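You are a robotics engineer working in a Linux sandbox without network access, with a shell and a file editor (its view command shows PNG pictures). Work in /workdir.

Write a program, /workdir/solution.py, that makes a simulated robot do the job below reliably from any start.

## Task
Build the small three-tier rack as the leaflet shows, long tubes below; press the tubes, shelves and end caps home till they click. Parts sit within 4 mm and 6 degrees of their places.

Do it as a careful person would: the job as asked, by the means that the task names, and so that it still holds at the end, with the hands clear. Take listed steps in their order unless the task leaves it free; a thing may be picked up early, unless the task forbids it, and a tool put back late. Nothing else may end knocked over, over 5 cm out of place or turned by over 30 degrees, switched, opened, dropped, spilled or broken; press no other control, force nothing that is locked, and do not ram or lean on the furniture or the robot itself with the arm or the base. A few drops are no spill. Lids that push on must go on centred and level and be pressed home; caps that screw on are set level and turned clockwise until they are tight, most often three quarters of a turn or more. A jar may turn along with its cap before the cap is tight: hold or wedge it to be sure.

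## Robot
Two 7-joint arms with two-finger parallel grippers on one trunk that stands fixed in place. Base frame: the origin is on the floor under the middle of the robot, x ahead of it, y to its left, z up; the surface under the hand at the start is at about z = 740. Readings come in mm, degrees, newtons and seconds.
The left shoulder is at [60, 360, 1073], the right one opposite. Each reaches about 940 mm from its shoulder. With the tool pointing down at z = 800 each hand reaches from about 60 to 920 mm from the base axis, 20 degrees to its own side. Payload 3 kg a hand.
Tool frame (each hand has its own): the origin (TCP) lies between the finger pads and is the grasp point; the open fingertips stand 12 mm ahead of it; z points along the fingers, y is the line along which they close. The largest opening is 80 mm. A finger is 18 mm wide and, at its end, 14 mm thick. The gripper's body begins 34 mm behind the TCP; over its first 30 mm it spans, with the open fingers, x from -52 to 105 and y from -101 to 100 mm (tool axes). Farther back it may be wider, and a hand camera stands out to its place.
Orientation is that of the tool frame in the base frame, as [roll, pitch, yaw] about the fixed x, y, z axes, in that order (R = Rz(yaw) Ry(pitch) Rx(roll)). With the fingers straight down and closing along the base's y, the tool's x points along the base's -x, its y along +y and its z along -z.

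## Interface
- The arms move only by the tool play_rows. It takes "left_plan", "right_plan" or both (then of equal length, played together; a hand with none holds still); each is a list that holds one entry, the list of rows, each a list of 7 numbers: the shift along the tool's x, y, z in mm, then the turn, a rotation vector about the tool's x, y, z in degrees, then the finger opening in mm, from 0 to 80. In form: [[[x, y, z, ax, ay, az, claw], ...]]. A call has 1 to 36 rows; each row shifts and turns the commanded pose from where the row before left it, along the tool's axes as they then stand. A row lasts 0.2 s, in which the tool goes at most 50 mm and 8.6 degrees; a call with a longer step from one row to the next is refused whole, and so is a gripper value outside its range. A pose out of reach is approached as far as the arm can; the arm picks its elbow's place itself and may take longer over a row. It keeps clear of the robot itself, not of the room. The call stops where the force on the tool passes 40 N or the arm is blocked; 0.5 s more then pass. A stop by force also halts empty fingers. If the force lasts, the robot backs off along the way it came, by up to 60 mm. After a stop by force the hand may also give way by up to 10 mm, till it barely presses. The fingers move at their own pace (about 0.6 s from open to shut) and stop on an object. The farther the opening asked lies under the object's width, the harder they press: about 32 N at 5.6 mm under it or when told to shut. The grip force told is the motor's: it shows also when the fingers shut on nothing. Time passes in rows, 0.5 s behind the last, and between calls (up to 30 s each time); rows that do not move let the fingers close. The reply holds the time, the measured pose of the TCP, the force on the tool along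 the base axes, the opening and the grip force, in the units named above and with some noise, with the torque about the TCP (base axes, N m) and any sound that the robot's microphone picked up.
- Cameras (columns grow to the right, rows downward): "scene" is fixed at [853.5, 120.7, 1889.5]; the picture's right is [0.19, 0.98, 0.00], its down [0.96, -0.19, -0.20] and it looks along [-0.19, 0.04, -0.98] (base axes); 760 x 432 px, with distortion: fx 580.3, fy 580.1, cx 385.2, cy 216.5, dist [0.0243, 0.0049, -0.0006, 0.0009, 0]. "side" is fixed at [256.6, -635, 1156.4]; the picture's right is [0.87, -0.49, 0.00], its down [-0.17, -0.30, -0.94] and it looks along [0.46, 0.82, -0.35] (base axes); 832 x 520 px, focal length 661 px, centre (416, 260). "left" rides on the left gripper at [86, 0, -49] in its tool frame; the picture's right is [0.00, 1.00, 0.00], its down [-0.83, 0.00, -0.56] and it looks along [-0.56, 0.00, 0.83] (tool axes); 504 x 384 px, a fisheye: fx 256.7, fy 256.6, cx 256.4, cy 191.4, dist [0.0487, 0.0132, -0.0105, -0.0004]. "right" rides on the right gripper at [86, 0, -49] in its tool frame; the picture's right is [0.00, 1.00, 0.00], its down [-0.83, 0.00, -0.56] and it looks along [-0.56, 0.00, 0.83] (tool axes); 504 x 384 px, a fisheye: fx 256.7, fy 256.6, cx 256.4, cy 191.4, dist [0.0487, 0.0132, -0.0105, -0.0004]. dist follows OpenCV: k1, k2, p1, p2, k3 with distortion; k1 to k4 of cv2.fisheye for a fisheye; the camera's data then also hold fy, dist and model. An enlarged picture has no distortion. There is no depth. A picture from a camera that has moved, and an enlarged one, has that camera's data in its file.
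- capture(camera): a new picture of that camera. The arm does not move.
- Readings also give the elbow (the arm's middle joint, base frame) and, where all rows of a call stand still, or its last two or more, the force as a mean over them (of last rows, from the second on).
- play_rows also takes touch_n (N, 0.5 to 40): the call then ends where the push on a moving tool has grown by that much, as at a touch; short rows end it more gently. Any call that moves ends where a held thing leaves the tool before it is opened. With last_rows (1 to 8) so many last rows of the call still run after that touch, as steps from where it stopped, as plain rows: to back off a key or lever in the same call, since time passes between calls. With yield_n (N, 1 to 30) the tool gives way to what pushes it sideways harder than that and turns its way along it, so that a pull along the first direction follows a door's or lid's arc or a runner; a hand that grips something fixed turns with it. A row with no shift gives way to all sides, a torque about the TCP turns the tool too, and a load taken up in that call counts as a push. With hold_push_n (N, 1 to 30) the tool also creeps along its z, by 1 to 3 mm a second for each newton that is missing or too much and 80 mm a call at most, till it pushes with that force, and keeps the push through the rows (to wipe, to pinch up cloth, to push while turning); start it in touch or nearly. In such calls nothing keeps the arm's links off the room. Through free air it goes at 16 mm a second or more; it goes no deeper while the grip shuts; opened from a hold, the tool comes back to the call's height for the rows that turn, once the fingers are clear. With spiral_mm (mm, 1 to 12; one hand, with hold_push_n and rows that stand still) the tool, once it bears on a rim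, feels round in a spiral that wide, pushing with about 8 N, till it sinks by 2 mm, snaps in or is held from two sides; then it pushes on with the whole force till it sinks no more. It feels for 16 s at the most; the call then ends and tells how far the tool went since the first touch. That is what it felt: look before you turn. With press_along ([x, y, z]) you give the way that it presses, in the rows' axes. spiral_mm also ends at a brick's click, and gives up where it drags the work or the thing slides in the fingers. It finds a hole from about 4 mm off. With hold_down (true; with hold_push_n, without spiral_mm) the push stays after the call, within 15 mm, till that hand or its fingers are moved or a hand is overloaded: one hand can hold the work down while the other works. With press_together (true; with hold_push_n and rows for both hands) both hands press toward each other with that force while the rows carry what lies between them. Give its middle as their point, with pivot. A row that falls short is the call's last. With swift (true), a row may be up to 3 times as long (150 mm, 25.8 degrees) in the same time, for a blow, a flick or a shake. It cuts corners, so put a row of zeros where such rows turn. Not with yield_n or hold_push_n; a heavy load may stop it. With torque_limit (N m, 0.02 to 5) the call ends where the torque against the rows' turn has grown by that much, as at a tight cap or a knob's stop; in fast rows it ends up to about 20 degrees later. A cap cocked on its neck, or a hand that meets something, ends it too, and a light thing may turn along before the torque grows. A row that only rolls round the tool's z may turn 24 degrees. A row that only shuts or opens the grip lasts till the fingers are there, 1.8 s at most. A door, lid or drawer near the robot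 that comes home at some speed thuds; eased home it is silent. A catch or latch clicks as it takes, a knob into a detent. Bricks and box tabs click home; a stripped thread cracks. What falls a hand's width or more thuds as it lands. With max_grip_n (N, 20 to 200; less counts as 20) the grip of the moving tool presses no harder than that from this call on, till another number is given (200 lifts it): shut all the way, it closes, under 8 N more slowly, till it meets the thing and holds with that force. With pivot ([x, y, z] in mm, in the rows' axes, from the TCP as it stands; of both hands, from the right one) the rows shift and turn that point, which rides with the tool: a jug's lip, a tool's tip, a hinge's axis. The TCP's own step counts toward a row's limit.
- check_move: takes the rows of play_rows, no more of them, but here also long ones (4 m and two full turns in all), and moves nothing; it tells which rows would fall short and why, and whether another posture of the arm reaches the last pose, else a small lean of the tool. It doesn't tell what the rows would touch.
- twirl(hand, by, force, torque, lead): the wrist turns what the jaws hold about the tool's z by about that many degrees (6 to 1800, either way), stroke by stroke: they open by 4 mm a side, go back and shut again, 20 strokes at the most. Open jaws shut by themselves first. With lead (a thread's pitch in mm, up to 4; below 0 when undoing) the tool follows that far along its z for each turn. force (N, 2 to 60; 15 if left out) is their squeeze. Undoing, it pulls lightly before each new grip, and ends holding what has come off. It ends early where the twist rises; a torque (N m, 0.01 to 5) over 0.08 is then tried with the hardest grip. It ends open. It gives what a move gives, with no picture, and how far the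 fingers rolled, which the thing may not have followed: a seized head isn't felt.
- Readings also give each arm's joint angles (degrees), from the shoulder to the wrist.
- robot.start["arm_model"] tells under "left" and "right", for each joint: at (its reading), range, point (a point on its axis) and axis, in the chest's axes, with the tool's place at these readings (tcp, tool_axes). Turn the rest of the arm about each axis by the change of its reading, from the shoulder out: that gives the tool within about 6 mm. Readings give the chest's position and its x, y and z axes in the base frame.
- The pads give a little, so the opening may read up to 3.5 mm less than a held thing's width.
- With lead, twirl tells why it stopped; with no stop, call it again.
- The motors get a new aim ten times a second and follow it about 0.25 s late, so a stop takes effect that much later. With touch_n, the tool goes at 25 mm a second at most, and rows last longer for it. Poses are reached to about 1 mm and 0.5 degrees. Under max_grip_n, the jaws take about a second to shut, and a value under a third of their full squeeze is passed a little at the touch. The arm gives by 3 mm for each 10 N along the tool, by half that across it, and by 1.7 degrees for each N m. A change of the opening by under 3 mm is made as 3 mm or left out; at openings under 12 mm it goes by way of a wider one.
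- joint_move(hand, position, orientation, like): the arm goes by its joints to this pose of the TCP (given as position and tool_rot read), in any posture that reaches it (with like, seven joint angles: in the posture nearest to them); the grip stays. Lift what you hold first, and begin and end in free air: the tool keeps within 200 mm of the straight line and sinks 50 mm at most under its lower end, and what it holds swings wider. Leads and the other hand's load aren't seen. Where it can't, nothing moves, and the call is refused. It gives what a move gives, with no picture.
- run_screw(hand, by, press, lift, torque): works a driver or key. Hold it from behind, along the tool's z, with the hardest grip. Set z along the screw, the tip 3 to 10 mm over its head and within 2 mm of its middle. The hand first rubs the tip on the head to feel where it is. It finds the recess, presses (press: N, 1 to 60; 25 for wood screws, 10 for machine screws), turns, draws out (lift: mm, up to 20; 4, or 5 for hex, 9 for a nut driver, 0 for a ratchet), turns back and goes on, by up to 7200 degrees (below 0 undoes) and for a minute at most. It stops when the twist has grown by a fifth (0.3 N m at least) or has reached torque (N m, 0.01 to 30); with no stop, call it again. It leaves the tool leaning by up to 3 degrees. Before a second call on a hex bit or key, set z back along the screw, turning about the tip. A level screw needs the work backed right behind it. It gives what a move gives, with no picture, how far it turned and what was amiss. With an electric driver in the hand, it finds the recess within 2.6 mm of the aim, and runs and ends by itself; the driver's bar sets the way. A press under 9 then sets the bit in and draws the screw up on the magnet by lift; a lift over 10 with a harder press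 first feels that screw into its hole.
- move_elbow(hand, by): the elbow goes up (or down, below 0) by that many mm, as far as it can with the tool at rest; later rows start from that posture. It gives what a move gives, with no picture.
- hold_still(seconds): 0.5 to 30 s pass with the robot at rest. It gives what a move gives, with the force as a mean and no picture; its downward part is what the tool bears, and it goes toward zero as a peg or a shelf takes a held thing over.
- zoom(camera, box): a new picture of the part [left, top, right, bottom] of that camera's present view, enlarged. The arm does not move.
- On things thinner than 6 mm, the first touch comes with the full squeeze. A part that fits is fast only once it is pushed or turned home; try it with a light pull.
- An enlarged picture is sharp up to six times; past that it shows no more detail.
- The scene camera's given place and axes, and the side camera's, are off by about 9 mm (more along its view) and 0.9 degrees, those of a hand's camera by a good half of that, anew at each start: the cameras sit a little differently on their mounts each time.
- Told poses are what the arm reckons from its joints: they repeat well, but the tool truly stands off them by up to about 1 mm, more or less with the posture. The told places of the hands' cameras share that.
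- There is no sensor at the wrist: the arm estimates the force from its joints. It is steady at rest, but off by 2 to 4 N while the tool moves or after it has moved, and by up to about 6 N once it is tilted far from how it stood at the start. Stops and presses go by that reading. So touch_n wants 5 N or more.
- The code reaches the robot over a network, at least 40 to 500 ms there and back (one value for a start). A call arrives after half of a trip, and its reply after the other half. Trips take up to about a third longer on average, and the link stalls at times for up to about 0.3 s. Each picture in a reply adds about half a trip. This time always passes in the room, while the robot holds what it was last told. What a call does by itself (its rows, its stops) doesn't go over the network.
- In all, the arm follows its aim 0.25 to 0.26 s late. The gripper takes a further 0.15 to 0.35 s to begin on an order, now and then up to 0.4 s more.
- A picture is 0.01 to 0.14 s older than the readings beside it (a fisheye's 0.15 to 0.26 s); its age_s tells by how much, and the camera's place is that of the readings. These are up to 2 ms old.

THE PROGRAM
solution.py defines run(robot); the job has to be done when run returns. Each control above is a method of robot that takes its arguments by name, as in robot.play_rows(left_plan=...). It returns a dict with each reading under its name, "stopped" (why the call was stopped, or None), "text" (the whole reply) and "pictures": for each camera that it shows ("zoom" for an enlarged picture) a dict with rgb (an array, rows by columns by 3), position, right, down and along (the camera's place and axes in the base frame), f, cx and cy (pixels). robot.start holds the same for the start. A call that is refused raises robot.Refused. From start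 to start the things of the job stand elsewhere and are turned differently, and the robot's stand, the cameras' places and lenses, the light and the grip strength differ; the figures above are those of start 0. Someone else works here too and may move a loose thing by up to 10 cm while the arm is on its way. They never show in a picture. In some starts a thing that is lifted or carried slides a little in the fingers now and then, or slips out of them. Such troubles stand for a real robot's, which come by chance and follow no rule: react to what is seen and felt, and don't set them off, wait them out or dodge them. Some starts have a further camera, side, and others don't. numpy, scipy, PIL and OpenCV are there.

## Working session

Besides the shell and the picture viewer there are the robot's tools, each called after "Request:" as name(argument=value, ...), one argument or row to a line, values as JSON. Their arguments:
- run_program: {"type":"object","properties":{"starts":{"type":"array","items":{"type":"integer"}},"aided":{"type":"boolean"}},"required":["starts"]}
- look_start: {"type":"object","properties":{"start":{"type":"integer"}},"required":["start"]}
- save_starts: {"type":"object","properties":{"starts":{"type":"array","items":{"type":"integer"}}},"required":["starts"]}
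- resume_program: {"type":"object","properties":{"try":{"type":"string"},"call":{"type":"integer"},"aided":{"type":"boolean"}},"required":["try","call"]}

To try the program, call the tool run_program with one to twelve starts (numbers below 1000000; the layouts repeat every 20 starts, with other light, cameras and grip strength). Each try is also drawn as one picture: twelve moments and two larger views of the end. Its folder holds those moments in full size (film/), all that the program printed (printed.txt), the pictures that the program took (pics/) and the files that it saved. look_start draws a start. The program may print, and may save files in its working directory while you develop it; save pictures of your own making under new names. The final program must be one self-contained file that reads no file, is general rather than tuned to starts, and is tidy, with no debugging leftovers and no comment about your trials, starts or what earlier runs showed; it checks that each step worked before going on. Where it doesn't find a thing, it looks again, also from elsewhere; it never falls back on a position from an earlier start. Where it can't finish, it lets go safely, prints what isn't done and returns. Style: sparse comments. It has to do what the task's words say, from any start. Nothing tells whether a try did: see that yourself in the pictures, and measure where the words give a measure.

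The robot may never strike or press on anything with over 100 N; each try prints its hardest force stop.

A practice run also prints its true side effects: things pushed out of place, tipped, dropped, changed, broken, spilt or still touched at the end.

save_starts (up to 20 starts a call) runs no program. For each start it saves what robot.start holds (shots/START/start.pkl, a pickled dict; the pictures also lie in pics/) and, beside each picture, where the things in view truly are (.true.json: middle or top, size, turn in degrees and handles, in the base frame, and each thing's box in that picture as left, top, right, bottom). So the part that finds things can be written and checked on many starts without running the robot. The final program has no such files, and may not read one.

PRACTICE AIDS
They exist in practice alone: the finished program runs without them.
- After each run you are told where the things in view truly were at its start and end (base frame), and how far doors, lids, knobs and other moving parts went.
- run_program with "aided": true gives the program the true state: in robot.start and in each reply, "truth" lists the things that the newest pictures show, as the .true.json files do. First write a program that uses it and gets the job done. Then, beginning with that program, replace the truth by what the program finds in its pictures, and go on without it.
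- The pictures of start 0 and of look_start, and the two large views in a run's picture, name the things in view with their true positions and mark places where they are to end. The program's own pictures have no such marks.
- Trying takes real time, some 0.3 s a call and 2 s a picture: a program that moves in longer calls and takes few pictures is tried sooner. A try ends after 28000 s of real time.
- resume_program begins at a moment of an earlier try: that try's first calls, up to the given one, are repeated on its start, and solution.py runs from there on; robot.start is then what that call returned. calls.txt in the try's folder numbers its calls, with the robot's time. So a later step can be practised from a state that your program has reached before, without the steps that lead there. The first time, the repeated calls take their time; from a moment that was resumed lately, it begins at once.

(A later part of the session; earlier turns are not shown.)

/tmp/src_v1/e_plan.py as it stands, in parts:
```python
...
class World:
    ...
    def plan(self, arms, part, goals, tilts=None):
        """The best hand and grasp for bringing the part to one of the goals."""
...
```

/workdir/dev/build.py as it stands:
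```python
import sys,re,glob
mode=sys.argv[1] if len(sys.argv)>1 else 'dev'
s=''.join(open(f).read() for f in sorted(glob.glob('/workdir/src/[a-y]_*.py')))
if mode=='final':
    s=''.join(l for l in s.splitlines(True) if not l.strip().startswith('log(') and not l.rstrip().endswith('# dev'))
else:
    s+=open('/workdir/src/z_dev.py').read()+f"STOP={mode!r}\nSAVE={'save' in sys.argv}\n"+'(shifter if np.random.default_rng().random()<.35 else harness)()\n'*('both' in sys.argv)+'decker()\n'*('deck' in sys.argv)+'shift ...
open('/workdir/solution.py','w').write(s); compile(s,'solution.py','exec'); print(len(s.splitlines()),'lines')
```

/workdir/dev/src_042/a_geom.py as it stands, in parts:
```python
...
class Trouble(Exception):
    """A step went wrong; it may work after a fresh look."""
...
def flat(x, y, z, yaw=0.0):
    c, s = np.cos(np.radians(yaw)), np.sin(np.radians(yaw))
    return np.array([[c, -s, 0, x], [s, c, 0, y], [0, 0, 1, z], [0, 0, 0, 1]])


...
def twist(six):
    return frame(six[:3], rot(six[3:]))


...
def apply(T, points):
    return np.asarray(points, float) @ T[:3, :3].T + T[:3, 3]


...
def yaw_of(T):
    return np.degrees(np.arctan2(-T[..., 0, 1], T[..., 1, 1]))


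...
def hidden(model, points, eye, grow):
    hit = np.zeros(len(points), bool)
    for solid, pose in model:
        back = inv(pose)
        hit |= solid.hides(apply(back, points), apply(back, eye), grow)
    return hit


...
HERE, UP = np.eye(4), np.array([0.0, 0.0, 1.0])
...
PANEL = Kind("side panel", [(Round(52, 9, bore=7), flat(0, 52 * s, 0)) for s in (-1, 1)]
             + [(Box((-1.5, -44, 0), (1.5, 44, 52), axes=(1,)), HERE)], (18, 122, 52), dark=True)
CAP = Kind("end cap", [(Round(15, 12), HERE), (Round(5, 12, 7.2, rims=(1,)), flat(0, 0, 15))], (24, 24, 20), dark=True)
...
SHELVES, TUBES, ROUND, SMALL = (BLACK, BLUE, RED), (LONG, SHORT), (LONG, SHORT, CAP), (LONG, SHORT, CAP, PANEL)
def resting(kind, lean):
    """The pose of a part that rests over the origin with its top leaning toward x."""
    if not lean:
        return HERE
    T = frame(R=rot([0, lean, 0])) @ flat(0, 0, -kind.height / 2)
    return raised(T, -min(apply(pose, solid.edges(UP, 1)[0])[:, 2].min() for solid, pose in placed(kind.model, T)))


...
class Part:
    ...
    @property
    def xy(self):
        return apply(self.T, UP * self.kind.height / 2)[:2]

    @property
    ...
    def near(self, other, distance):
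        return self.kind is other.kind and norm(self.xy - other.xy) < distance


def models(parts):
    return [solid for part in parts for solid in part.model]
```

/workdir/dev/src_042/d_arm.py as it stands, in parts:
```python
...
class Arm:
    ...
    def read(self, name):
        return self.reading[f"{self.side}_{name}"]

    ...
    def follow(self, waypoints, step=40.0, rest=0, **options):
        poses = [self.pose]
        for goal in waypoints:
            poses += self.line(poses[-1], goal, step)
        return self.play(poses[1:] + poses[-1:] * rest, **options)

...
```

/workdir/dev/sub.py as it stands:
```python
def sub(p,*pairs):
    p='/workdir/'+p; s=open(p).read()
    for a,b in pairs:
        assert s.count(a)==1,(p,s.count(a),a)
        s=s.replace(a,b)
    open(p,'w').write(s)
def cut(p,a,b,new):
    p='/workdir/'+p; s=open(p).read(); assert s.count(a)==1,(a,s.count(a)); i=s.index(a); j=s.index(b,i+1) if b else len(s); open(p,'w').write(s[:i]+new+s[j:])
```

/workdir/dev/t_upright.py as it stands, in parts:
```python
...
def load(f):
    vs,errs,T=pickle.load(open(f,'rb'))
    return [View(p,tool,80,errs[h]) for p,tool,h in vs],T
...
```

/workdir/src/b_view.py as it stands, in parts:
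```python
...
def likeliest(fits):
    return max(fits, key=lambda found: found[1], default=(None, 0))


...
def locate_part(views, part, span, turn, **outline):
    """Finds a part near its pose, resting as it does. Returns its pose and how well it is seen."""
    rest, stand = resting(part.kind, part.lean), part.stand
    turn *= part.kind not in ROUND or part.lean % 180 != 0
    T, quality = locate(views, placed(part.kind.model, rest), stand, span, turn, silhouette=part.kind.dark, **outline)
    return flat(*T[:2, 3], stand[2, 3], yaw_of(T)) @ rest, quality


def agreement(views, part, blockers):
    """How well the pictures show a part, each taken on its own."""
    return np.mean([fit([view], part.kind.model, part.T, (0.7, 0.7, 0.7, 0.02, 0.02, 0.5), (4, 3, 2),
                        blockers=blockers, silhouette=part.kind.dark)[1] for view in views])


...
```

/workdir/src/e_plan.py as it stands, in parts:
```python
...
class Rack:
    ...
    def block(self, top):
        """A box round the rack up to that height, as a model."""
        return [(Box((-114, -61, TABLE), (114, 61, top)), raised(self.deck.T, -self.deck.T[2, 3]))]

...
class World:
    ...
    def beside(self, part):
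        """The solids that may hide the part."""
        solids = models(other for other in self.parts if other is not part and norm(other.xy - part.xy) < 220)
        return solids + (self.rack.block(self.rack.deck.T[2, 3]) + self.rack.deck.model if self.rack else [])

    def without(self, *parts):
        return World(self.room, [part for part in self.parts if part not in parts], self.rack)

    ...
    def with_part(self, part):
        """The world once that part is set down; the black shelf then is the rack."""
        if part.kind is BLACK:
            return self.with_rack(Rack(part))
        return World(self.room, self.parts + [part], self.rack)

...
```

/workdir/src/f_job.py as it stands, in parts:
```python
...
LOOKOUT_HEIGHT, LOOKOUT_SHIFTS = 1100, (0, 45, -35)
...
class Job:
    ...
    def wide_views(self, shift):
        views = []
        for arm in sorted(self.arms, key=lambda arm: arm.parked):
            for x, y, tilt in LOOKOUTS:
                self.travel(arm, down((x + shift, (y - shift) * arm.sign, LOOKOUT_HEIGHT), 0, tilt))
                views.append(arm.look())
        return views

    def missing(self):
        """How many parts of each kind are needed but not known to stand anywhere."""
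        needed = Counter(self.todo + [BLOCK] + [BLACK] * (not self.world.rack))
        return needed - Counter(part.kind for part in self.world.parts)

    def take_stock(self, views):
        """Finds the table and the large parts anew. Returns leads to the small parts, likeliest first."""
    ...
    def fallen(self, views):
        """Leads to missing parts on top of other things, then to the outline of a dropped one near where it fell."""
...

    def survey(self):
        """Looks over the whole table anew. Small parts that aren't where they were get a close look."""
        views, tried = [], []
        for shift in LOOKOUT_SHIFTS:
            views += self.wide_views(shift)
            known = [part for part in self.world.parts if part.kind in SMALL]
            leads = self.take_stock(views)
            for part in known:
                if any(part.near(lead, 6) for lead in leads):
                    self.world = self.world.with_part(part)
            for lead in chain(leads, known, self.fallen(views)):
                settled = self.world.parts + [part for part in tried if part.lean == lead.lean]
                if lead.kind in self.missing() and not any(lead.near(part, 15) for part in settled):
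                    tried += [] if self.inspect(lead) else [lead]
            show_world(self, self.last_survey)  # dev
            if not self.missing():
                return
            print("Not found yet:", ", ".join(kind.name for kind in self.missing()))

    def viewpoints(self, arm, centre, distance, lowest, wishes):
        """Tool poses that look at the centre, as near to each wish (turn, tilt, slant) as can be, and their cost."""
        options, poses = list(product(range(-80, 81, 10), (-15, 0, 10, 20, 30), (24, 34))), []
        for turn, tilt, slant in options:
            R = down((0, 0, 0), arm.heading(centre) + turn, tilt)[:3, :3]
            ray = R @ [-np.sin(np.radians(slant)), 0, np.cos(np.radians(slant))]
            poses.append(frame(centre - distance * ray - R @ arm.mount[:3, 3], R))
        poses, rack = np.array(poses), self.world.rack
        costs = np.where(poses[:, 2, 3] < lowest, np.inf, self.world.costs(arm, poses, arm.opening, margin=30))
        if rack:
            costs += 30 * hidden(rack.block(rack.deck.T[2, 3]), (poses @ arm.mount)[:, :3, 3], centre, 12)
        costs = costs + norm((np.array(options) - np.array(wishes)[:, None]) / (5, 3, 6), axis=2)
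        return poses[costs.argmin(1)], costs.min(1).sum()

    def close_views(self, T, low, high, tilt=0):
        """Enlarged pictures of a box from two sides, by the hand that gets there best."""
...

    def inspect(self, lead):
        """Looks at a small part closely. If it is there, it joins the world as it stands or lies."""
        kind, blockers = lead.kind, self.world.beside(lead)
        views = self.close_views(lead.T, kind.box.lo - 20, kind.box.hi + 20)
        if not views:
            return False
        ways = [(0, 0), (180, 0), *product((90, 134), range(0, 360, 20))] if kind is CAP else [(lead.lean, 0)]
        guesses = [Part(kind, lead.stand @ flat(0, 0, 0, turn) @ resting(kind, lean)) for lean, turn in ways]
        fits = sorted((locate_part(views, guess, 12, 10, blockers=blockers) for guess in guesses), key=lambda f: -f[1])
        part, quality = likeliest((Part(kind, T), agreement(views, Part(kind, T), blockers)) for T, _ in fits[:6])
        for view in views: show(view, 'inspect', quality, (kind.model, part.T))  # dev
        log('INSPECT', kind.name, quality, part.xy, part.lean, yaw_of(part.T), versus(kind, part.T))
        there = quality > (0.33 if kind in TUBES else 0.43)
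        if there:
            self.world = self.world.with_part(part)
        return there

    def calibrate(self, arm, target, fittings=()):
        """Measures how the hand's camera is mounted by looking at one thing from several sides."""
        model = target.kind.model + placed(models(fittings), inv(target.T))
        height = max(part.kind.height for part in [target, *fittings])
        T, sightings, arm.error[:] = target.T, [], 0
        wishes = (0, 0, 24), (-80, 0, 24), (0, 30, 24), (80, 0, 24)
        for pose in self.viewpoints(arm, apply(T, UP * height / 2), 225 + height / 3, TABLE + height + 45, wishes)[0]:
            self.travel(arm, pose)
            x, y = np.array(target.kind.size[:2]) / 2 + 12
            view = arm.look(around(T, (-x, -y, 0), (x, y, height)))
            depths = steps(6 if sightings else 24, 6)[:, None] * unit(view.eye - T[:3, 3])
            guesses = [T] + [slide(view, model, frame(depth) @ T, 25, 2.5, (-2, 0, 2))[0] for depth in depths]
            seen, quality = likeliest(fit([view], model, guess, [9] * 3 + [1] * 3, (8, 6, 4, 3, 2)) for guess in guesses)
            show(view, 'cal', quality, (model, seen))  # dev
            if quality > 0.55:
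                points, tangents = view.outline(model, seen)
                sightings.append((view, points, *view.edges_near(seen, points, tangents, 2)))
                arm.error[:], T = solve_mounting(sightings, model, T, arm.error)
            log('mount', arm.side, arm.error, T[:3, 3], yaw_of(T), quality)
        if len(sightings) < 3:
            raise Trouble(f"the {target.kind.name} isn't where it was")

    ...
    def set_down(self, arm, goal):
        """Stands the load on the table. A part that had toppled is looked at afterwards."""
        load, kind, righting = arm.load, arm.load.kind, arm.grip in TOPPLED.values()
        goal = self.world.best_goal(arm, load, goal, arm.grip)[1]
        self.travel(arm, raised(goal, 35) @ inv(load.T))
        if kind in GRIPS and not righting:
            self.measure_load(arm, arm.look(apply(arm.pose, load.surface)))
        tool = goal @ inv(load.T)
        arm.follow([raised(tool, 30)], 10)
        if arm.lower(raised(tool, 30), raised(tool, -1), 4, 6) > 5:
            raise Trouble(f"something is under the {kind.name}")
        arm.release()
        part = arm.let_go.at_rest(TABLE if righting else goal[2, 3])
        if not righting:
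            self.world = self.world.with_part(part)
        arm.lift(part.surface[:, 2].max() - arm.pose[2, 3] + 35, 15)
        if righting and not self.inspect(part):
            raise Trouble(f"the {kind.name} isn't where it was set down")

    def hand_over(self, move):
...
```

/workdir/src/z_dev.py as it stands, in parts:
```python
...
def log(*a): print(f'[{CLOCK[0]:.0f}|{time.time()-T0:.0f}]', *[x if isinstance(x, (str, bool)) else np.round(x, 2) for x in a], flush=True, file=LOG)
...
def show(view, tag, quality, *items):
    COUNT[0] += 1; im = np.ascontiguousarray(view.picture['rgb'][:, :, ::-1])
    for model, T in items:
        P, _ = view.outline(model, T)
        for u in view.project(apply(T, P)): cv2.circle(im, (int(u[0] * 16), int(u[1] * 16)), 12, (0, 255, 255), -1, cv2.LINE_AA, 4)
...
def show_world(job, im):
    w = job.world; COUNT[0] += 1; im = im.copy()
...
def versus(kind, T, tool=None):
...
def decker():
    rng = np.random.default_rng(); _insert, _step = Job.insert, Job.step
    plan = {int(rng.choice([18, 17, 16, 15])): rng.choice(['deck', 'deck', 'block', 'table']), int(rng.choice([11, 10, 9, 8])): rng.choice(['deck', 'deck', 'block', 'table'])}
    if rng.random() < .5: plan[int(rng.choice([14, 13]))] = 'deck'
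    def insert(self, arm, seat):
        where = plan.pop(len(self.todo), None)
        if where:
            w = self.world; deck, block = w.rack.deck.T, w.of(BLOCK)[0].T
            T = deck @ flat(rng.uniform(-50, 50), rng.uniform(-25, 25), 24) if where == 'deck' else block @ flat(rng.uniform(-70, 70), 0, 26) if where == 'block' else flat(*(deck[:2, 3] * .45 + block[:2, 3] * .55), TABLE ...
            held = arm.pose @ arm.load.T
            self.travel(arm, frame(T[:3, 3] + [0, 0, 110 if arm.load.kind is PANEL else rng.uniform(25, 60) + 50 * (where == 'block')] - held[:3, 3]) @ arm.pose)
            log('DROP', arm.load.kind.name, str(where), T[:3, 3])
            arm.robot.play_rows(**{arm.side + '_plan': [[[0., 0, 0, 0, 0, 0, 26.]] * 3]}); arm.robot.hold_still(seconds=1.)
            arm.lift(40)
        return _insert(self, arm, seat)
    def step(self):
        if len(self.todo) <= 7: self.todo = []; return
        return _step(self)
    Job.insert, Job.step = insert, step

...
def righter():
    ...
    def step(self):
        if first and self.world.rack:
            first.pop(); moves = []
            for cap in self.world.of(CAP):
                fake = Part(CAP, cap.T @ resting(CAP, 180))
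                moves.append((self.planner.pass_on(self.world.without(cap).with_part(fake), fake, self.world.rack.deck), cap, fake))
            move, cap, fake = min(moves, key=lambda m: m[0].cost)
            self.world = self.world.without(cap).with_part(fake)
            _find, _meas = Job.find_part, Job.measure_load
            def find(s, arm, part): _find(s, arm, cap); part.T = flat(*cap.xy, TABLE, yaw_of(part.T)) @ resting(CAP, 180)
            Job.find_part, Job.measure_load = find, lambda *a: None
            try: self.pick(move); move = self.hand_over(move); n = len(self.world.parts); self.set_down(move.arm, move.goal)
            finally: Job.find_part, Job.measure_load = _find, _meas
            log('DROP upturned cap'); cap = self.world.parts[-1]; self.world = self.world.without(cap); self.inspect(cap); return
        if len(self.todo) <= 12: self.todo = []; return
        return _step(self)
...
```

```bash
cd /workdir && python3 - <<'E'
exec(open('/workdir/dev/sub.py').read())
cut('src/f_job.py','    def survey(self)','    def viewpoints(',
'''    def survey(self):
        """Looks over the table anew. Small parts that aren't where they were get a close look; unclear ones come last."""
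        views, tried, unclear = [], [], []
        for shift in LOOKOUT_SHIFTS:
            views += self.wide_views(shift)
            known = [part for part in self.world.parts if part.kind in SMALL]
            leads = self.take_stock(views)
            for part in known:
                if any(part.near(lead, 6) for lead in leads):
                    self.world = self.world.with_part(part)
            for lead in chain(leads, known, self.fallen(views)):
                if self.wants(lead, [part for part in tried if part.lean == lead.lean]):
                    part, quality = self.inspect(lead)
                    if quality > 0.52 and self.wants(part):
                        self.world = self.world.with_part(part)
                    else:
                        tried.append(lead)
                        unclear.append((part, quality))
            show_world(self, self.last_survey)  # dev
            if not self.missing():
                return
            print("Not found yet:", ", ".join(kind.name for kind in self.missing()))
        for part, quality in sorted(unclear, key=lambda found: -found[1]):
            if quality and self.wants(part):
                self.world = self.world.with_part(part)

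    def wants(self, part, ruled_out=()):
        """Whether the part is of a missing kind and not one that is known already."""
        return part.kind in self.missing() and not any(part.near(other, 15) for other in [*self.world.parts, *ruled_out])

''')
cut('src/f_job.py','    def inspect(self','    def calibrate(',
'''    def inspect(self, lead):
        """Looks at a small part closely. Returns it as it stands or lies, and how well it is seen (0: it isn't there)."""
        kind, blockers = lead.kind, self.world.beside(lead)
        views = self.close_views(lead.T, kind.box.lo - 20, kind.box.hi + 20)
        if not views:
            return lead, 0
        ways = [(0, 0), (180, 0), *product((90, 134), range(0, 360, 20))] if kind is CAP else [(lead.lean, 0)]
        guesses = [Part(kind, lead.stand @ flat(0, 0, 0, turn) @ resting(kind, lean)) for lean, turn in ways]
        fits = sorted((locate_part(views, guess, 12, 10, blockers=blockers) for guess in guesses), key=lambda f: -f[1])
        part, quality = likeliest((Part(kind, T), agreement(views, Part(kind, T), blockers)) for T, _ in fits[:6])
        for view in views: show(view, 'inspect', quality, (kind.model, part.T))  # dev
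        log('INSPECT', kind.name, quality, part.xy, part.lean, yaw_of(part.T), versus(kind, part.T))
        inside_a_thing = hidden(blockers, part.middle[None], part.middle + UP, 1).any()
        least = 0.33 if kind in TUBES or kind is PANEL and not part.lean else 0.43
        return part, quality if quality > least and not inside_a_thing else 0

''')
sub('src/f_job.py',('''        if righting and not self.inspect(part):
            raise Trouble(f"the {kind.name} isn't where it was set down")
''','''        if righting:
            part, quality = self.inspect(part)
            if not quality:
                raise Trouble(f"the {kind.name} isn't where it was set down")
            self.world = self.world.with_part(part)
'''))
sub('src/a_geom.py',('''    def xy(self):
        return apply(self.T, UP * self.kind.height / 2)[:2]
''','''    def middle(self):
        return apply(self.T, UP * self.kind.height / 2)

    @property
    def xy(self):
        return self.middle[:2]
'''))
sub('src/e_plan.py',('''        solids = models(other for other in self.parts if other is not part and norm(other.xy - part.xy) < 220)
        return solids + (self.rack.block(self.rack.deck.T[2, 3]) + self.rack.deck.model if self.rack else [])
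''','''        solids = models(other for other in self.parts if other is not part and norm(other.xy - part.xy) < 220)
        if self.rack:
            solids += self.rack.block(self.rack.deck.T[2, 3]) + models([self.rack.deck, *self.rack.fitted])
        return solids
'''))
sub('src/z_dev.py',("self.inspect(cap); return","self.world = self.world.with_part(self.inspect(cap)[0]); return"))
E
grep -n "inspect" src/*.py | cut -c1-140; grep -h "INSPECT end" runs/0[34]*/log.txt | awk '{print $5}' | sort -n | tr '\n' ' '
```

```text
src/f_job.py:108:                    part, quality = self.inspect(lead)
src/f_job.py:152:    def inspect(self, lead):
src/f_job.py:162:        for view in views: show(view, 'inspect', quality, (kind.model, part.T))  # dev
src/f_job.py:289:            part, quality = self.inspect(part)
src/z_dev.py:129:            log('DROP upturned cap'); cap = self.world.parts[-1]; self.world = self.world.without(cap); self.world = self.w
left left left left left left left left left left left left left left left left left left left left left left left left left left left left left left left left left left left left left left left left left left left left left left left left left left left left left left left left left left left left left left left left left left left left left left left left left left left left left left left left left left left left left left left left left left left left left left left left left left left left left left left left left left left left left left left left left left left left left left left left left left left left left left left left left left left left left left left left left left left right right right right right right right right right right right right right right right right right right right right right right right right right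 right right right right right right right right right 0.04 0.08 0.09 0.1 0.11 0.12 0.13 0.18 0.19 0.19 0.21 0.21 0.22 0.23 0.23 0.23 0.24 0.25 0.26 0.26 0.26 0.27 0.27 0.28 0.29 0.31 0.31 0.34 0.36 0.38 0.39 0.4 0.4 0.4 0.41 0.42 0.43 0.43 0.55 0.56 0.56 0.59 0.6 0.62 0.64 0.69 0.69 0.73 0.73 0.74 0.74 0.75 0.75 0.75 0.75 0.75 0.75 0.76 0.76 0.76 0.76 0.76 0.77 0.77 0.77 0.77 0.77 0.78 0.78 0.78 0.78 0.78 0.78 0.78 0.78 0.78 0.78 0.78 0.78 0.78 0.78 0.79 0.79 0.79 0.79 0.79 0.79 0.79 0.79 0.79 0.8 0.8 0.8 0.8 0.8 0.8 0.8 0.8 0.8 0.8 0.81 0.81 0.81 0.81 0.82 0.82 0.83 0.83 0.84 0.84 0.84 0.85 0.85 0.85 0.85 0.87 0.87 0.89 0.91 
```

```bash
cd /workdir && python3 - <<'E'
exec(open('/workdir/dev/sub.py').read())
sub('src/f_job.py',('and not part.lean else 0.43','and not part.lean else 0.48'))
sub('src/z_dev.py',("if rng.random() < .5: plan[int(rng.choice([14, 13]))] = 'deck'","if rng.random() < .7: plan[int(rng.choice([14, 13]))] = 'deck'"),
("['deck', 'deck', 'block', 'table']), int(rng.choice([11, 10, 9, 8])): rng.choice(['deck', 'deck', 'block', 'table'])}","['deck', 'deck', 'block']), int(rng.choice([11, 10, 9, 8])): rng.choice(['deck', 'deck', 'block'])}"),
("            log('DROP', arm.load.kind.name, str(where), T[:3, 3])\n","""            log('DROP', arm.load.kind.name, str(where), T[:3, 3])
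            if rng.random() < .5 and where == 'deck': arm.follow([arm.pose @ twist([0, 0, 0, 12, 0, 0] if arm.load.kind is PANEL else [0, 0, 0, 0, -14, 0])], rest=1); log('tilted')
"""))
E
python3 dev/build.py dev save deck
```

```text
2168 lines
```

Request:
run_program(
  starts=[154,155,156,157,158,159],
  aided=true,
)

```text
start 154: the program ran to its end; ended at 2275 s after 1197 calls; force stops 0; side effects: none; picture: runs/044_start154/film.png
truly, at the start (base frame, mm): black rack shelf middle [690.0, 272.0, 759.0], turned 87.0 degrees; stiff side panel middle [428.0, 31.0, 766.0], turned -31.0 degrees; stiff side panel middle [583.0, -6.0, 766.0], turned -153.0 degrees; stiff side panel middle [479.0, -139.0, 766.0], turned 86.0 degrees; stiff side panel middle [499.0, -219.0, 766.0], turned -118.0 degrees; long rack tube middle [750.0, 45.0, 807.0], turned -93.0 degrees; long rack tube middle [748.0, -3.0, 807.0], turned -93.0 degrees; long rack tube middle [746.0, -51.0, 807.0], turned -93.0 degrees; long rack tube middle [744.0, -99.0, 807.0], turned -93.0 degrees; blue rack shelf middle [652.0, 539.0, 759.0], turned -72.0 degrees; short rack tube middle [702.0, 47.0, 790.0], turned -93.0 degrees; short rack tube middle [700.0, -1.0, 790.0], turned -93.0 degrees; short rack tube middle [698.0, -49.0, 790.0], turned -93.0 degrees; short rack tube middle [696.0, -97.0, 790.0], turned -93.0 degrees; red rack shelf middle [453.0, 509.0, 759.0], turned -96.0 degrees; end cap middle [362.0, 300.0, 750.0], turned 141.0 degrees
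truly, at the end (base frame, mm): black rack shelf middle [490.0, 3.0, 759.0], turned 90.0 degrees; stiff side panel middle [723.0, -250.0, 766.0], turned -90.0 degrees; stiff side panel middle [490.0, 107.0, 804.0], turned -90.0 degrees; stiff side panel middle [652.0, 361.0, 766.0], turned -90.0 degrees; stiff side panel middle [490.0, -103.0, 804.0], turned -90.0 degrees; long rack tube middle [438.0, 108.0, 827.0], turned -172.0 degrees; long rack tube middle [438.0, -102.0, 827.0], turned -83.0 degrees; long rack tube middle [542.0, -103.0, 827.0], turned -112.0 degrees; long rack tube middle [542.0, 107.0, 827.0], turned -102.0 degrees; blue rack shelf middle [490.0, 3.0, 894.0], turned -90.0 degrees; short rack tube middle [542.0, -103.0, 944.0], turned -110.0 degrees; short rack tube middle [542.0, 107.0, 944.0], turned -68.0 degrees; short rack tube middle [438.0, 108.0, 944.0], turned -69.0 degrees; short rack tube middle [438.0, -102.0, 944.0], turned -17.0 degrees; red rack shelf middle [453.0, 509.0, 759.0], turned -96.0 degrees; end cap middle [562.0, 433.0, 750.0], turned -169.0 degrees
Trouble: the long tube left the fingers
Trouble: the side panel left the fingers
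Trouble: the blue shelf isn't where it was
Trouble: the short tube left the fingers
Not found yet: short tube
Not found yet: short tube
Not found yet: short tube
Trouble: no short tube that can be placed
Not found yet: short tube
Not found yet: short tube
Not found yet: short tube
Not found yet: short tube
Not found yet: short tube
Not found yet: short tube
Not found yet: short tube
Not found yet: short tube
Not found yet: short tube
Trouble: no short tube that can be placed
The rack is built.

start 155: the program ran to its end; ended at 1889 s after 788 calls; force stops 0; side effects: none; picture: runs/044_start155/film.png
truly, at the start (base frame, mm): black rack shelf middle [526.0, 177.0, 759.0], turned 100.0 degrees; stiff side panel middle [329.0, -155.0, 766.0], turned -180.0 degrees; stiff side panel middle [407.0, -20.0, 766.0], turned 126.0 degrees; stiff side panel middle [448.0, -144.0, 766.0], turned 114.0 degrees; stiff side panel middle [511.0, -23.0, 766.0], turned -6.0 degrees; long rack tube middle [709.0, -143.0, 807.0], turned -111.0 degrees; long rack tube middle [692.0, -188.0, 807.0], turned -111.0 degrees; long rack tube middle [675.0, -233.0, 807.0], turned -111.0 degrees; long rack tube middle [658.0, -278.0, 807.0], turned -111.0 degrees; blue rack shelf middle [724.0, 464.0, 759.0], turned 89.0 degrees; short rack tube middle [665.0, -126.0, 790.0], turned -111.0 degrees; short rack tube middle [647.0, -171.0, 790.0], turned -111.0 degrees; short rack tube middle [630.0, -216.0, 790.0], turned -111.0 degrees; short rack tube middle [613.0, -260.0, 790.0], turned -111.0 degrees; red rack shelf middle [428.0, 462.0, 759.0], turned -92.0 degrees; end cap middle [394.0, 270.0, 750.0], turned -19.0 degrees
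truly, at the end (base frame, mm): black rack shelf middle [490.0, -17.0, 759.0], turned 45.0 degrees; stiff side panel middle [580.0, 542.0, 766.0], turned 0.0 degrees; stiff side panel middle [564.0, 57.0, 804.0], turned 45.0 degrees; stiff side panel middle [416.0, -92.0, 804.0], turned 45.0 degrees; stiff side panel middle [581.0, 362.0, 766.0], turned 45.0 degrees; long rack tube middle [601.0, 21.0, 827.0], turned -124.0 degrees; long rack tube middle [527.0, 94.0, 827.0], turned -136.0 degrees; long rack tube middle [380.0, -55.0, 827.0], turned -122.0 degrees; long rack tube middle [453.0, -128.0, 827.0], turned -125.0 degrees; blue rack shelf middle [806.0, 453.0, 759.0], turned 95.0 degrees; short rack tube middle [664.0, -127.0, 790.0], turned -111.0 degrees; short rack tube middle [647.0, -172.0, 790.0], turned -111.0 degrees; short rack tube middle [630.0, -217.0, 790.0], turned -111.0 degrees; short rack tube middle [613.0, -261.0, 790.0], turned -111.0 degrees; red rack shelf middle [428.0, 462.0, 759.0], turned -92.0 degrees; end cap middle [394.0, 270.0, 750.0], turned -19.0 degrees
Trouble: the long tube left the fingers
Not found yet: long tube
Not found yet: long tube
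Not found yet: long tube
Trouble: the side panel left the fingers
Not found yet: side panel
Not found yet: side panel
Not found yet: side panel
Trouble: the blue shelf isn't where it was
Trouble: no blue shelf that can be placed
Trouble: no blue shelf that can be placed
Trouble: no blue shelf that can be placed
Trouble: no blue shelf that can be placed
Trouble: no blue shelf that can be placed
Stopped: too many troubles. Not fitted: blue shelf, short tube, short tube, short tube, short tube, side panel, side panel, red shelf, end cap, end cap, end cap, end cap

start 156: the program ran to its end; ended at 1796 s after 906 calls; force stops 0; side effects: none; picture: runs/044_start156/film.png
truly, at the start (base frame, mm): black rack shelf middle [666.0, 102.0, 759.0], turned -90.0 degrees; stiff side panel middle [513.0, -69.0, 766.0], turned 122.0 degrees; stiff side panel middle [814.0, -278.0, 766.0], turned 177.0 degrees; stiff side panel middle [510.0, -328.0, 766.0], turned -73.0 degrees; stiff side panel middle [530.0, 70.0, 766.0], turned -120.0 degrees; long rack tube middle [668.0, -133.0, 807.0], turned -89.0 degrees; long rack tube middle [668.0, -181.0, 807.0], turned -89.0 degrees; long rack tube middle [669.0, -229.0, 807.0], turned -89.0 degrees; long rack tube middle [669.0, -277.0, 807.0], turned -89.0 degrees; blue rack shelf middle [634.0, 424.0, 759.0], turned -85.0 degrees; short rack tube middle [620.0, -134.0, 790.0], turned -89.0 degrees; short rack tube middle [620.0, -182.0, 790.0], turned -89.0 degrees; short rack tube middle [621.0, -230.0, 790.0], turned -89.0 degrees; short rack tube middle [621.0, -278.0, 790.0], turned -89.0 degrees; red rack shelf middle [462.0, 429.0, 759.0], turned -98.0 degrees; end cap middle [477.0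, 221.0, 750.0], turned 141.0 degrees
truly, at the end (base frame, mm): black rack shelf middle [459.0, -21.0, 759.0], turned -134.0 degrees; stiff side panel middle [472.0, -249.0, 766.0], turned 105.0 degrees; stiff side panel middle [814.0, -278.0, 766.0], turned 177.0 degrees; stiff side panel middle [510.0, -328.0, 766.0], turned -73.0 degrees; stiff side panel middle [779.0, 487.0, 766.0], turned 0.0 degrees; long rack tube middle [400.0, -27.0, 776.0], turned -53.0 degrees; long rack tube middle [669.0, -181.0, 807.0], turned -89.0 degrees; long rack tube middle [669.0, -229.0, 807.0], turned -89.0 degrees; long rack tube middle [670.0, -277.0, 807.0], turned -89.0 degrees; blue rack shelf middle [634.0, 424.0, 759.0], turned -85.0 degrees; short rack tube middle [620.0, -134.0, 790.0], turned -89.0 degrees; short rack tube middle [621.0, -182.0, 790.0], turned -89.0 degrees; short rack tube middle [621.0, -230.0, 790.0], turned -89.0 degrees; short rack tube middle [622.0, -278.0, 790.0], turned -89.0 degrees; red rack shelf middle [462.0, 429.0, 759.0], turned -98.0 degrees; end cap middle [477.0, 221.0, 750.0], turned 141.0 degrees
Trouble: the long tube left the fingers
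Not found yet: long tube
Not found yet: long tube
Not found yet: long tube
Trouble: the long tube won't go onto its seat
Trouble: the rack isn't where it was
Trouble: the long tube won't go onto its seat
Trouble: the long tube had to be put back
Not found yet: long tube
Not found yet: long tube
Not found yet: long tube
Trouble: the fingers met something over the long tube
Not found yet: long tube
Not found yet: long tube
Not found yet: long tube
Trouble: the long tube isn't where it was set down
Not found yet: long tube
Not found yet: long tube
Not found yet: long tube
Trouble: the long tube isn't where it was set down
Stopped: too many troubles. Not fitted: long tube, long tube, long tube, long tube, side panel, side panel, blue shelf, short tube, short tube, short tube, short tube, side panel, side panel, red shelf, end cap, end cap, end cap, end cap

start 157: the program ran to its end; ended at 2037 s after 1062 calls; force stops 0; side effects: none; picture: runs/044_start157/film.png
truly, at the start (base frame, mm): black rack shelf middle [723.0, 158.0, 759.0], turned 177.0 degrees; stiff side panel middle [653.0, 30.0, 766.0], turned -111.0 degrees; stiff side panel middle [605.0, -303.0, 766.0], turned -95.0 degrees; stiff side panel middle [535.0, -132.0, 766.0], turned -178.0 degrees; stiff side panel middle [477.0, -228.0, 766.0], turned 172.0 degrees; long rack tube middle [714.0, -84.0, 807.0], turned -79.0 degrees; long rack tube middle [724.0, -131.0, 807.0], turned -79.0 degrees; long rack tube middle [733.0, -178.0, 807.0], turned -79.0 degrees; long rack tube middle [743.0, -225.0, 807.0], turned -79.0 degrees; blue rack shelf middle [758.0, 501.0, 759.0], turned 14.0 degrees; short rack tube middle [667.0, -93.0, 790.0], turned -79.0 degrees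; short rack tube middle [677.0, -140.0, 790.0], turned -79.0 degrees; short rack tube middle [686.0, -187.0, 790.0], turned -79.0 degrees; short rack tube middle [695.0, -234.0, 790.0], turned -79.0 degrees; red rack shelf middle [517.0, 443.0, 759.0], turned -75.0 degrees; end cap middle [652.0, 341.0, 750.0], turned -13.0 degrees
truly, at the end (base frame, mm): black rack shelf middle [544.0, 37.0, 759.0], turned -165.0 degrees; stiff side panel middle [760.0, 380.0, 766.0], turned -75.0 degrees; stiff side panel middle [605.0, -303.0, 766.0], turned -95.0 degrees; stiff side panel middle [646.0, 64.0, 804.0], turned -165.0 degrees; stiff side panel middle [444.0, 10.0, 804.0], turned -165.0 degrees; long rack tube middle [632.0, 115.0, 827.0], turned -116.0 degrees; long rack tube middle [659.0, 15.0, 827.0], turned -95.0 degrees; long rack tube middle [457.0, -41.0, 827.0], turned 102.0 degrees; long rack tube middle [429.0, 59.0, 827.0], turned -55.0 degrees; blue rack shelf middle [544.0, 37.0, 894.0], turned 15.0 degrees; short rack tube middle [659.0, 14.0, 944.0], turned -116.0 degrees; short rack tube middle [632.0, 115.0, 944.0], turned 9.0 degrees; short rack tube middle [429.0, 60.0, 944.0], turned -86.0 degrees; short rack tube middle [457.0, -41.0, 944.0], turned -36.0 degrees; red rack shelf middle [517.0, 443.0, 759.0], turned -75.0 degrees; end cap middle [652.0, 341.0, 750.0], turned -13.0 degrees
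Trouble: the long tube left the fingers
Not found yet: long tube
Not found yet: long tube
Not found yet: long tube
Trouble: no long tube that can be placed
Not found yet: long tube
Not found yet: long tube
Not found yet: long tube
Not found yet: long tube
Not found yet: long tube
Not found yet: long tube
Trouble: the side panel left the fingers
Trouble: the side panel left the fingers
Trouble: the short tube left the fingers
Not found yet: short tube
Not found yet: short tube
Not found yet: short tube
The rack is built.

start 158: the program ran to its end; ended at 1197 s after 535 calls; force stops 0; side effects: none; picture: runs/044_start158/film.png
truly, at the start (base frame, mm): black rack shelf middle [689.0, 132.0, 759.0], turned -91.0 degrees; stiff side panel middle [593.0, -170.0, 766.0], turned 6.0 degrees; stiff side panel middle [566.0, -76.0, 766.0], turned 95.0 degrees; stiff side panel middle [460.0, -129.0, 766.0], turned -5.0 degrees; stiff side panel middle [532.0, -268.0, 766.0], turned -13.0 degrees; long rack tube middle [782.0, -88.0, 807.0], turned -70.0 degrees; long rack tube middle [798.0, -134.0, 807.0], turned -70.0 degrees; long rack tube middle [814.0, -179.0, 807.0], turned -70.0 degrees; long rack tube middle [831.0, -224.0, 807.0], turned -70.0 degrees; blue rack shelf middle [791.0, 414.0, 759.0], turned -111.0 degrees; short rack tube middle [737.0, -105.0, 790.0], turned -70.0 degrees; short rack tube middle [753.0, -150.0, 790.0], turned -70.0 degrees; short rack tube middle [769.0, -195.0, 790.0], turned -70.0 degrees; short rack tube middle [786.0, -240.0, 790.0], turned -70.0 degrees; red rack shelf middle [591.0, 430.0, 759.0], turned -87.0 degrees; end cap middle [492.0, 280.0, 750.0], turned 13.0 degrees
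truly, at the end (base frame, mm): black rack shelf middle [565.0, 1.0, 759.0], turned -90.0 degrees; stiff side panel middle [652.0, -305.0, 766.0], turned -90.0 degrees; stiff side panel middle [705.0, 488.0, 766.0], turned 165.0 degrees; stiff side panel middle [565.0, 106.0, 804.0], turned 90.0 degrees; stiff side panel middle [565.0, -104.0, 804.0], turned -90.0 degrees; long rack tube middle [512.0, 106.0, 827.0], turned 8.0 degrees; long rack tube middle [616.0, 107.0, 827.0], turned 1.0 degrees; long rack tube middle [618.0, -103.0, 827.0], turned -29.0 degrees; long rack tube middle [514.0, -104.0, 827.0], turned -48.0 degrees; blue rack shelf middle [565.0, 1.0, 894.0], turned -90.0 degrees; short rack tube middle [618.0, -103.0, 944.0], turned -79.0 degrees; short rack tube middle [514.0, -104.0, 944.0], turned -118.0 degrees; short rack tube middle [512.0, 106.0, 944.0], turned 11.0 degrees; short rack tube middle [616.0, 107.0, 944.0], turned 1.0 degrees; red rack shelf middle [591.0, 430.0, 759.0], turned -87.0 degrees; end cap middle [492.0, 280.0, 750.0], turned 13.0 degrees
Trouble: the long tube left the fingers
Not found yet: long tube
Not found yet: long tube
Not found yet: long tube
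Trouble: the short tube left the fingers
The rack is built.

start 159: the program ran to its end; ended at 1441 s after 759 calls; force stops 0; side effects: none; picture: runs/044_start159/film.png
truly, at the start (base frame, mm): black rack shelf middle [716.0, 186.0, 759.0], turned -6.0 degrees; stiff side panel middle [584.0, -64.0, 766.0], turned 61.0 degrees; stiff side panel middle [709.0, 53.0, 766.0], turned 77.0 degrees; stiff side panel middle [544.0, -148.0, 766.0], turned -111.0 degrees; stiff side panel middle [628.0, -274.0, 766.0], turned 83.0 degrees; long rack tube middle [830.0, -92.0, 807.0], turned -101.0 degrees; long rack tube middle [821.0, -139.0, 807.0], turned -101.0 degrees; long rack tube middle [812.0, -186.0, 807.0], turned -101.0 degrees; long rack tube middle [803.0, -233.0, 807.0], turned -101.0 degrees; blue rack shelf middle [786.0, 463.0, 759.0], turned 103.0 degrees; short rack tube middle [783.0, -83.0, 790.0], turned -101.0 degrees; short rack tube middle [774.0, -130.0, 790.0], turned -101.0 degrees; short rack tube middle [765.0, -177.0, 790.0], turned -101.0 degrees; short rack tube middle [756.0, -224.0, 790.0], turned -101.0 degrees; red rack shelf middle [613.0, 437.0, 759.0], turned -85.0 degrees; end cap middle [525.0, 230.0, 750.0], turned 10.0 degrees
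truly, at the end (base frame, mm): black rack shelf middle [543.0, 0.0, 759.0], turned 90.0 degrees; stiff side panel middle [472.0, 506.0, 766.0], turned 180.0 degrees; stiff side panel middle [709.0, 53.0, 766.0], turned 77.0 degrees; stiff side panel middle [527.0, -322.0, 766.0], turned -90.0 degrees; stiff side panel middle [628.0, -274.0, 766.0], turned 83.0 degrees; long rack tube middle [595.0, -105.0, 827.0], turned -100.0 degrees; long rack tube middle [524.0, 97.0, 776.0], turned 156.0 degrees; long rack tube middle [491.0, 106.0, 827.0], turned -80.0 degrees; long rack tube middle [595.0, 105.0, 827.0], turned -102.0 degrees; blue rack shelf middle [786.0, 463.0, 759.0], turned 103.0 degrees; short rack tube middle [783.0, -83.0, 790.0], turned -101.0 degrees; short rack tube middle [774.0, -130.0, 790.0], turned -101.0 degrees; short rack tube middle [765.0, -177.0, 790.0], turned -101.0 degrees; short rack tube middle [755.0, -224.0, 790.0], turned -101.0 degrees; red rack shelf middle [613.0, 437.0, 759.0], turned -85.0 degrees; end cap middle [525.0, 230.0, 750.0], turned 10.0 degrees
Trouble: the long tube left the fingers
Not found yet: long tube
Not found yet: long tube
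Not found yet: long tube
Trouble: no long tube that can be placed
Trouble: no place for the rack
Not found yet: long tube
Not found yet: long tube
Not found yet: long tube
Trouble: no place for the rack
Not found yet: long tube
Not found yet: long tube
Not found yet: long tube
Trouble: no place for the rack
Trouble: no place for the rack
Stopped: too many troubles. Not fitted: long tube, side panel, side panel, blue shelf, short tube, short tube, short tube, short tube, side panel, side panel, red shelf, end cap, end cap, end cap, end cap
```

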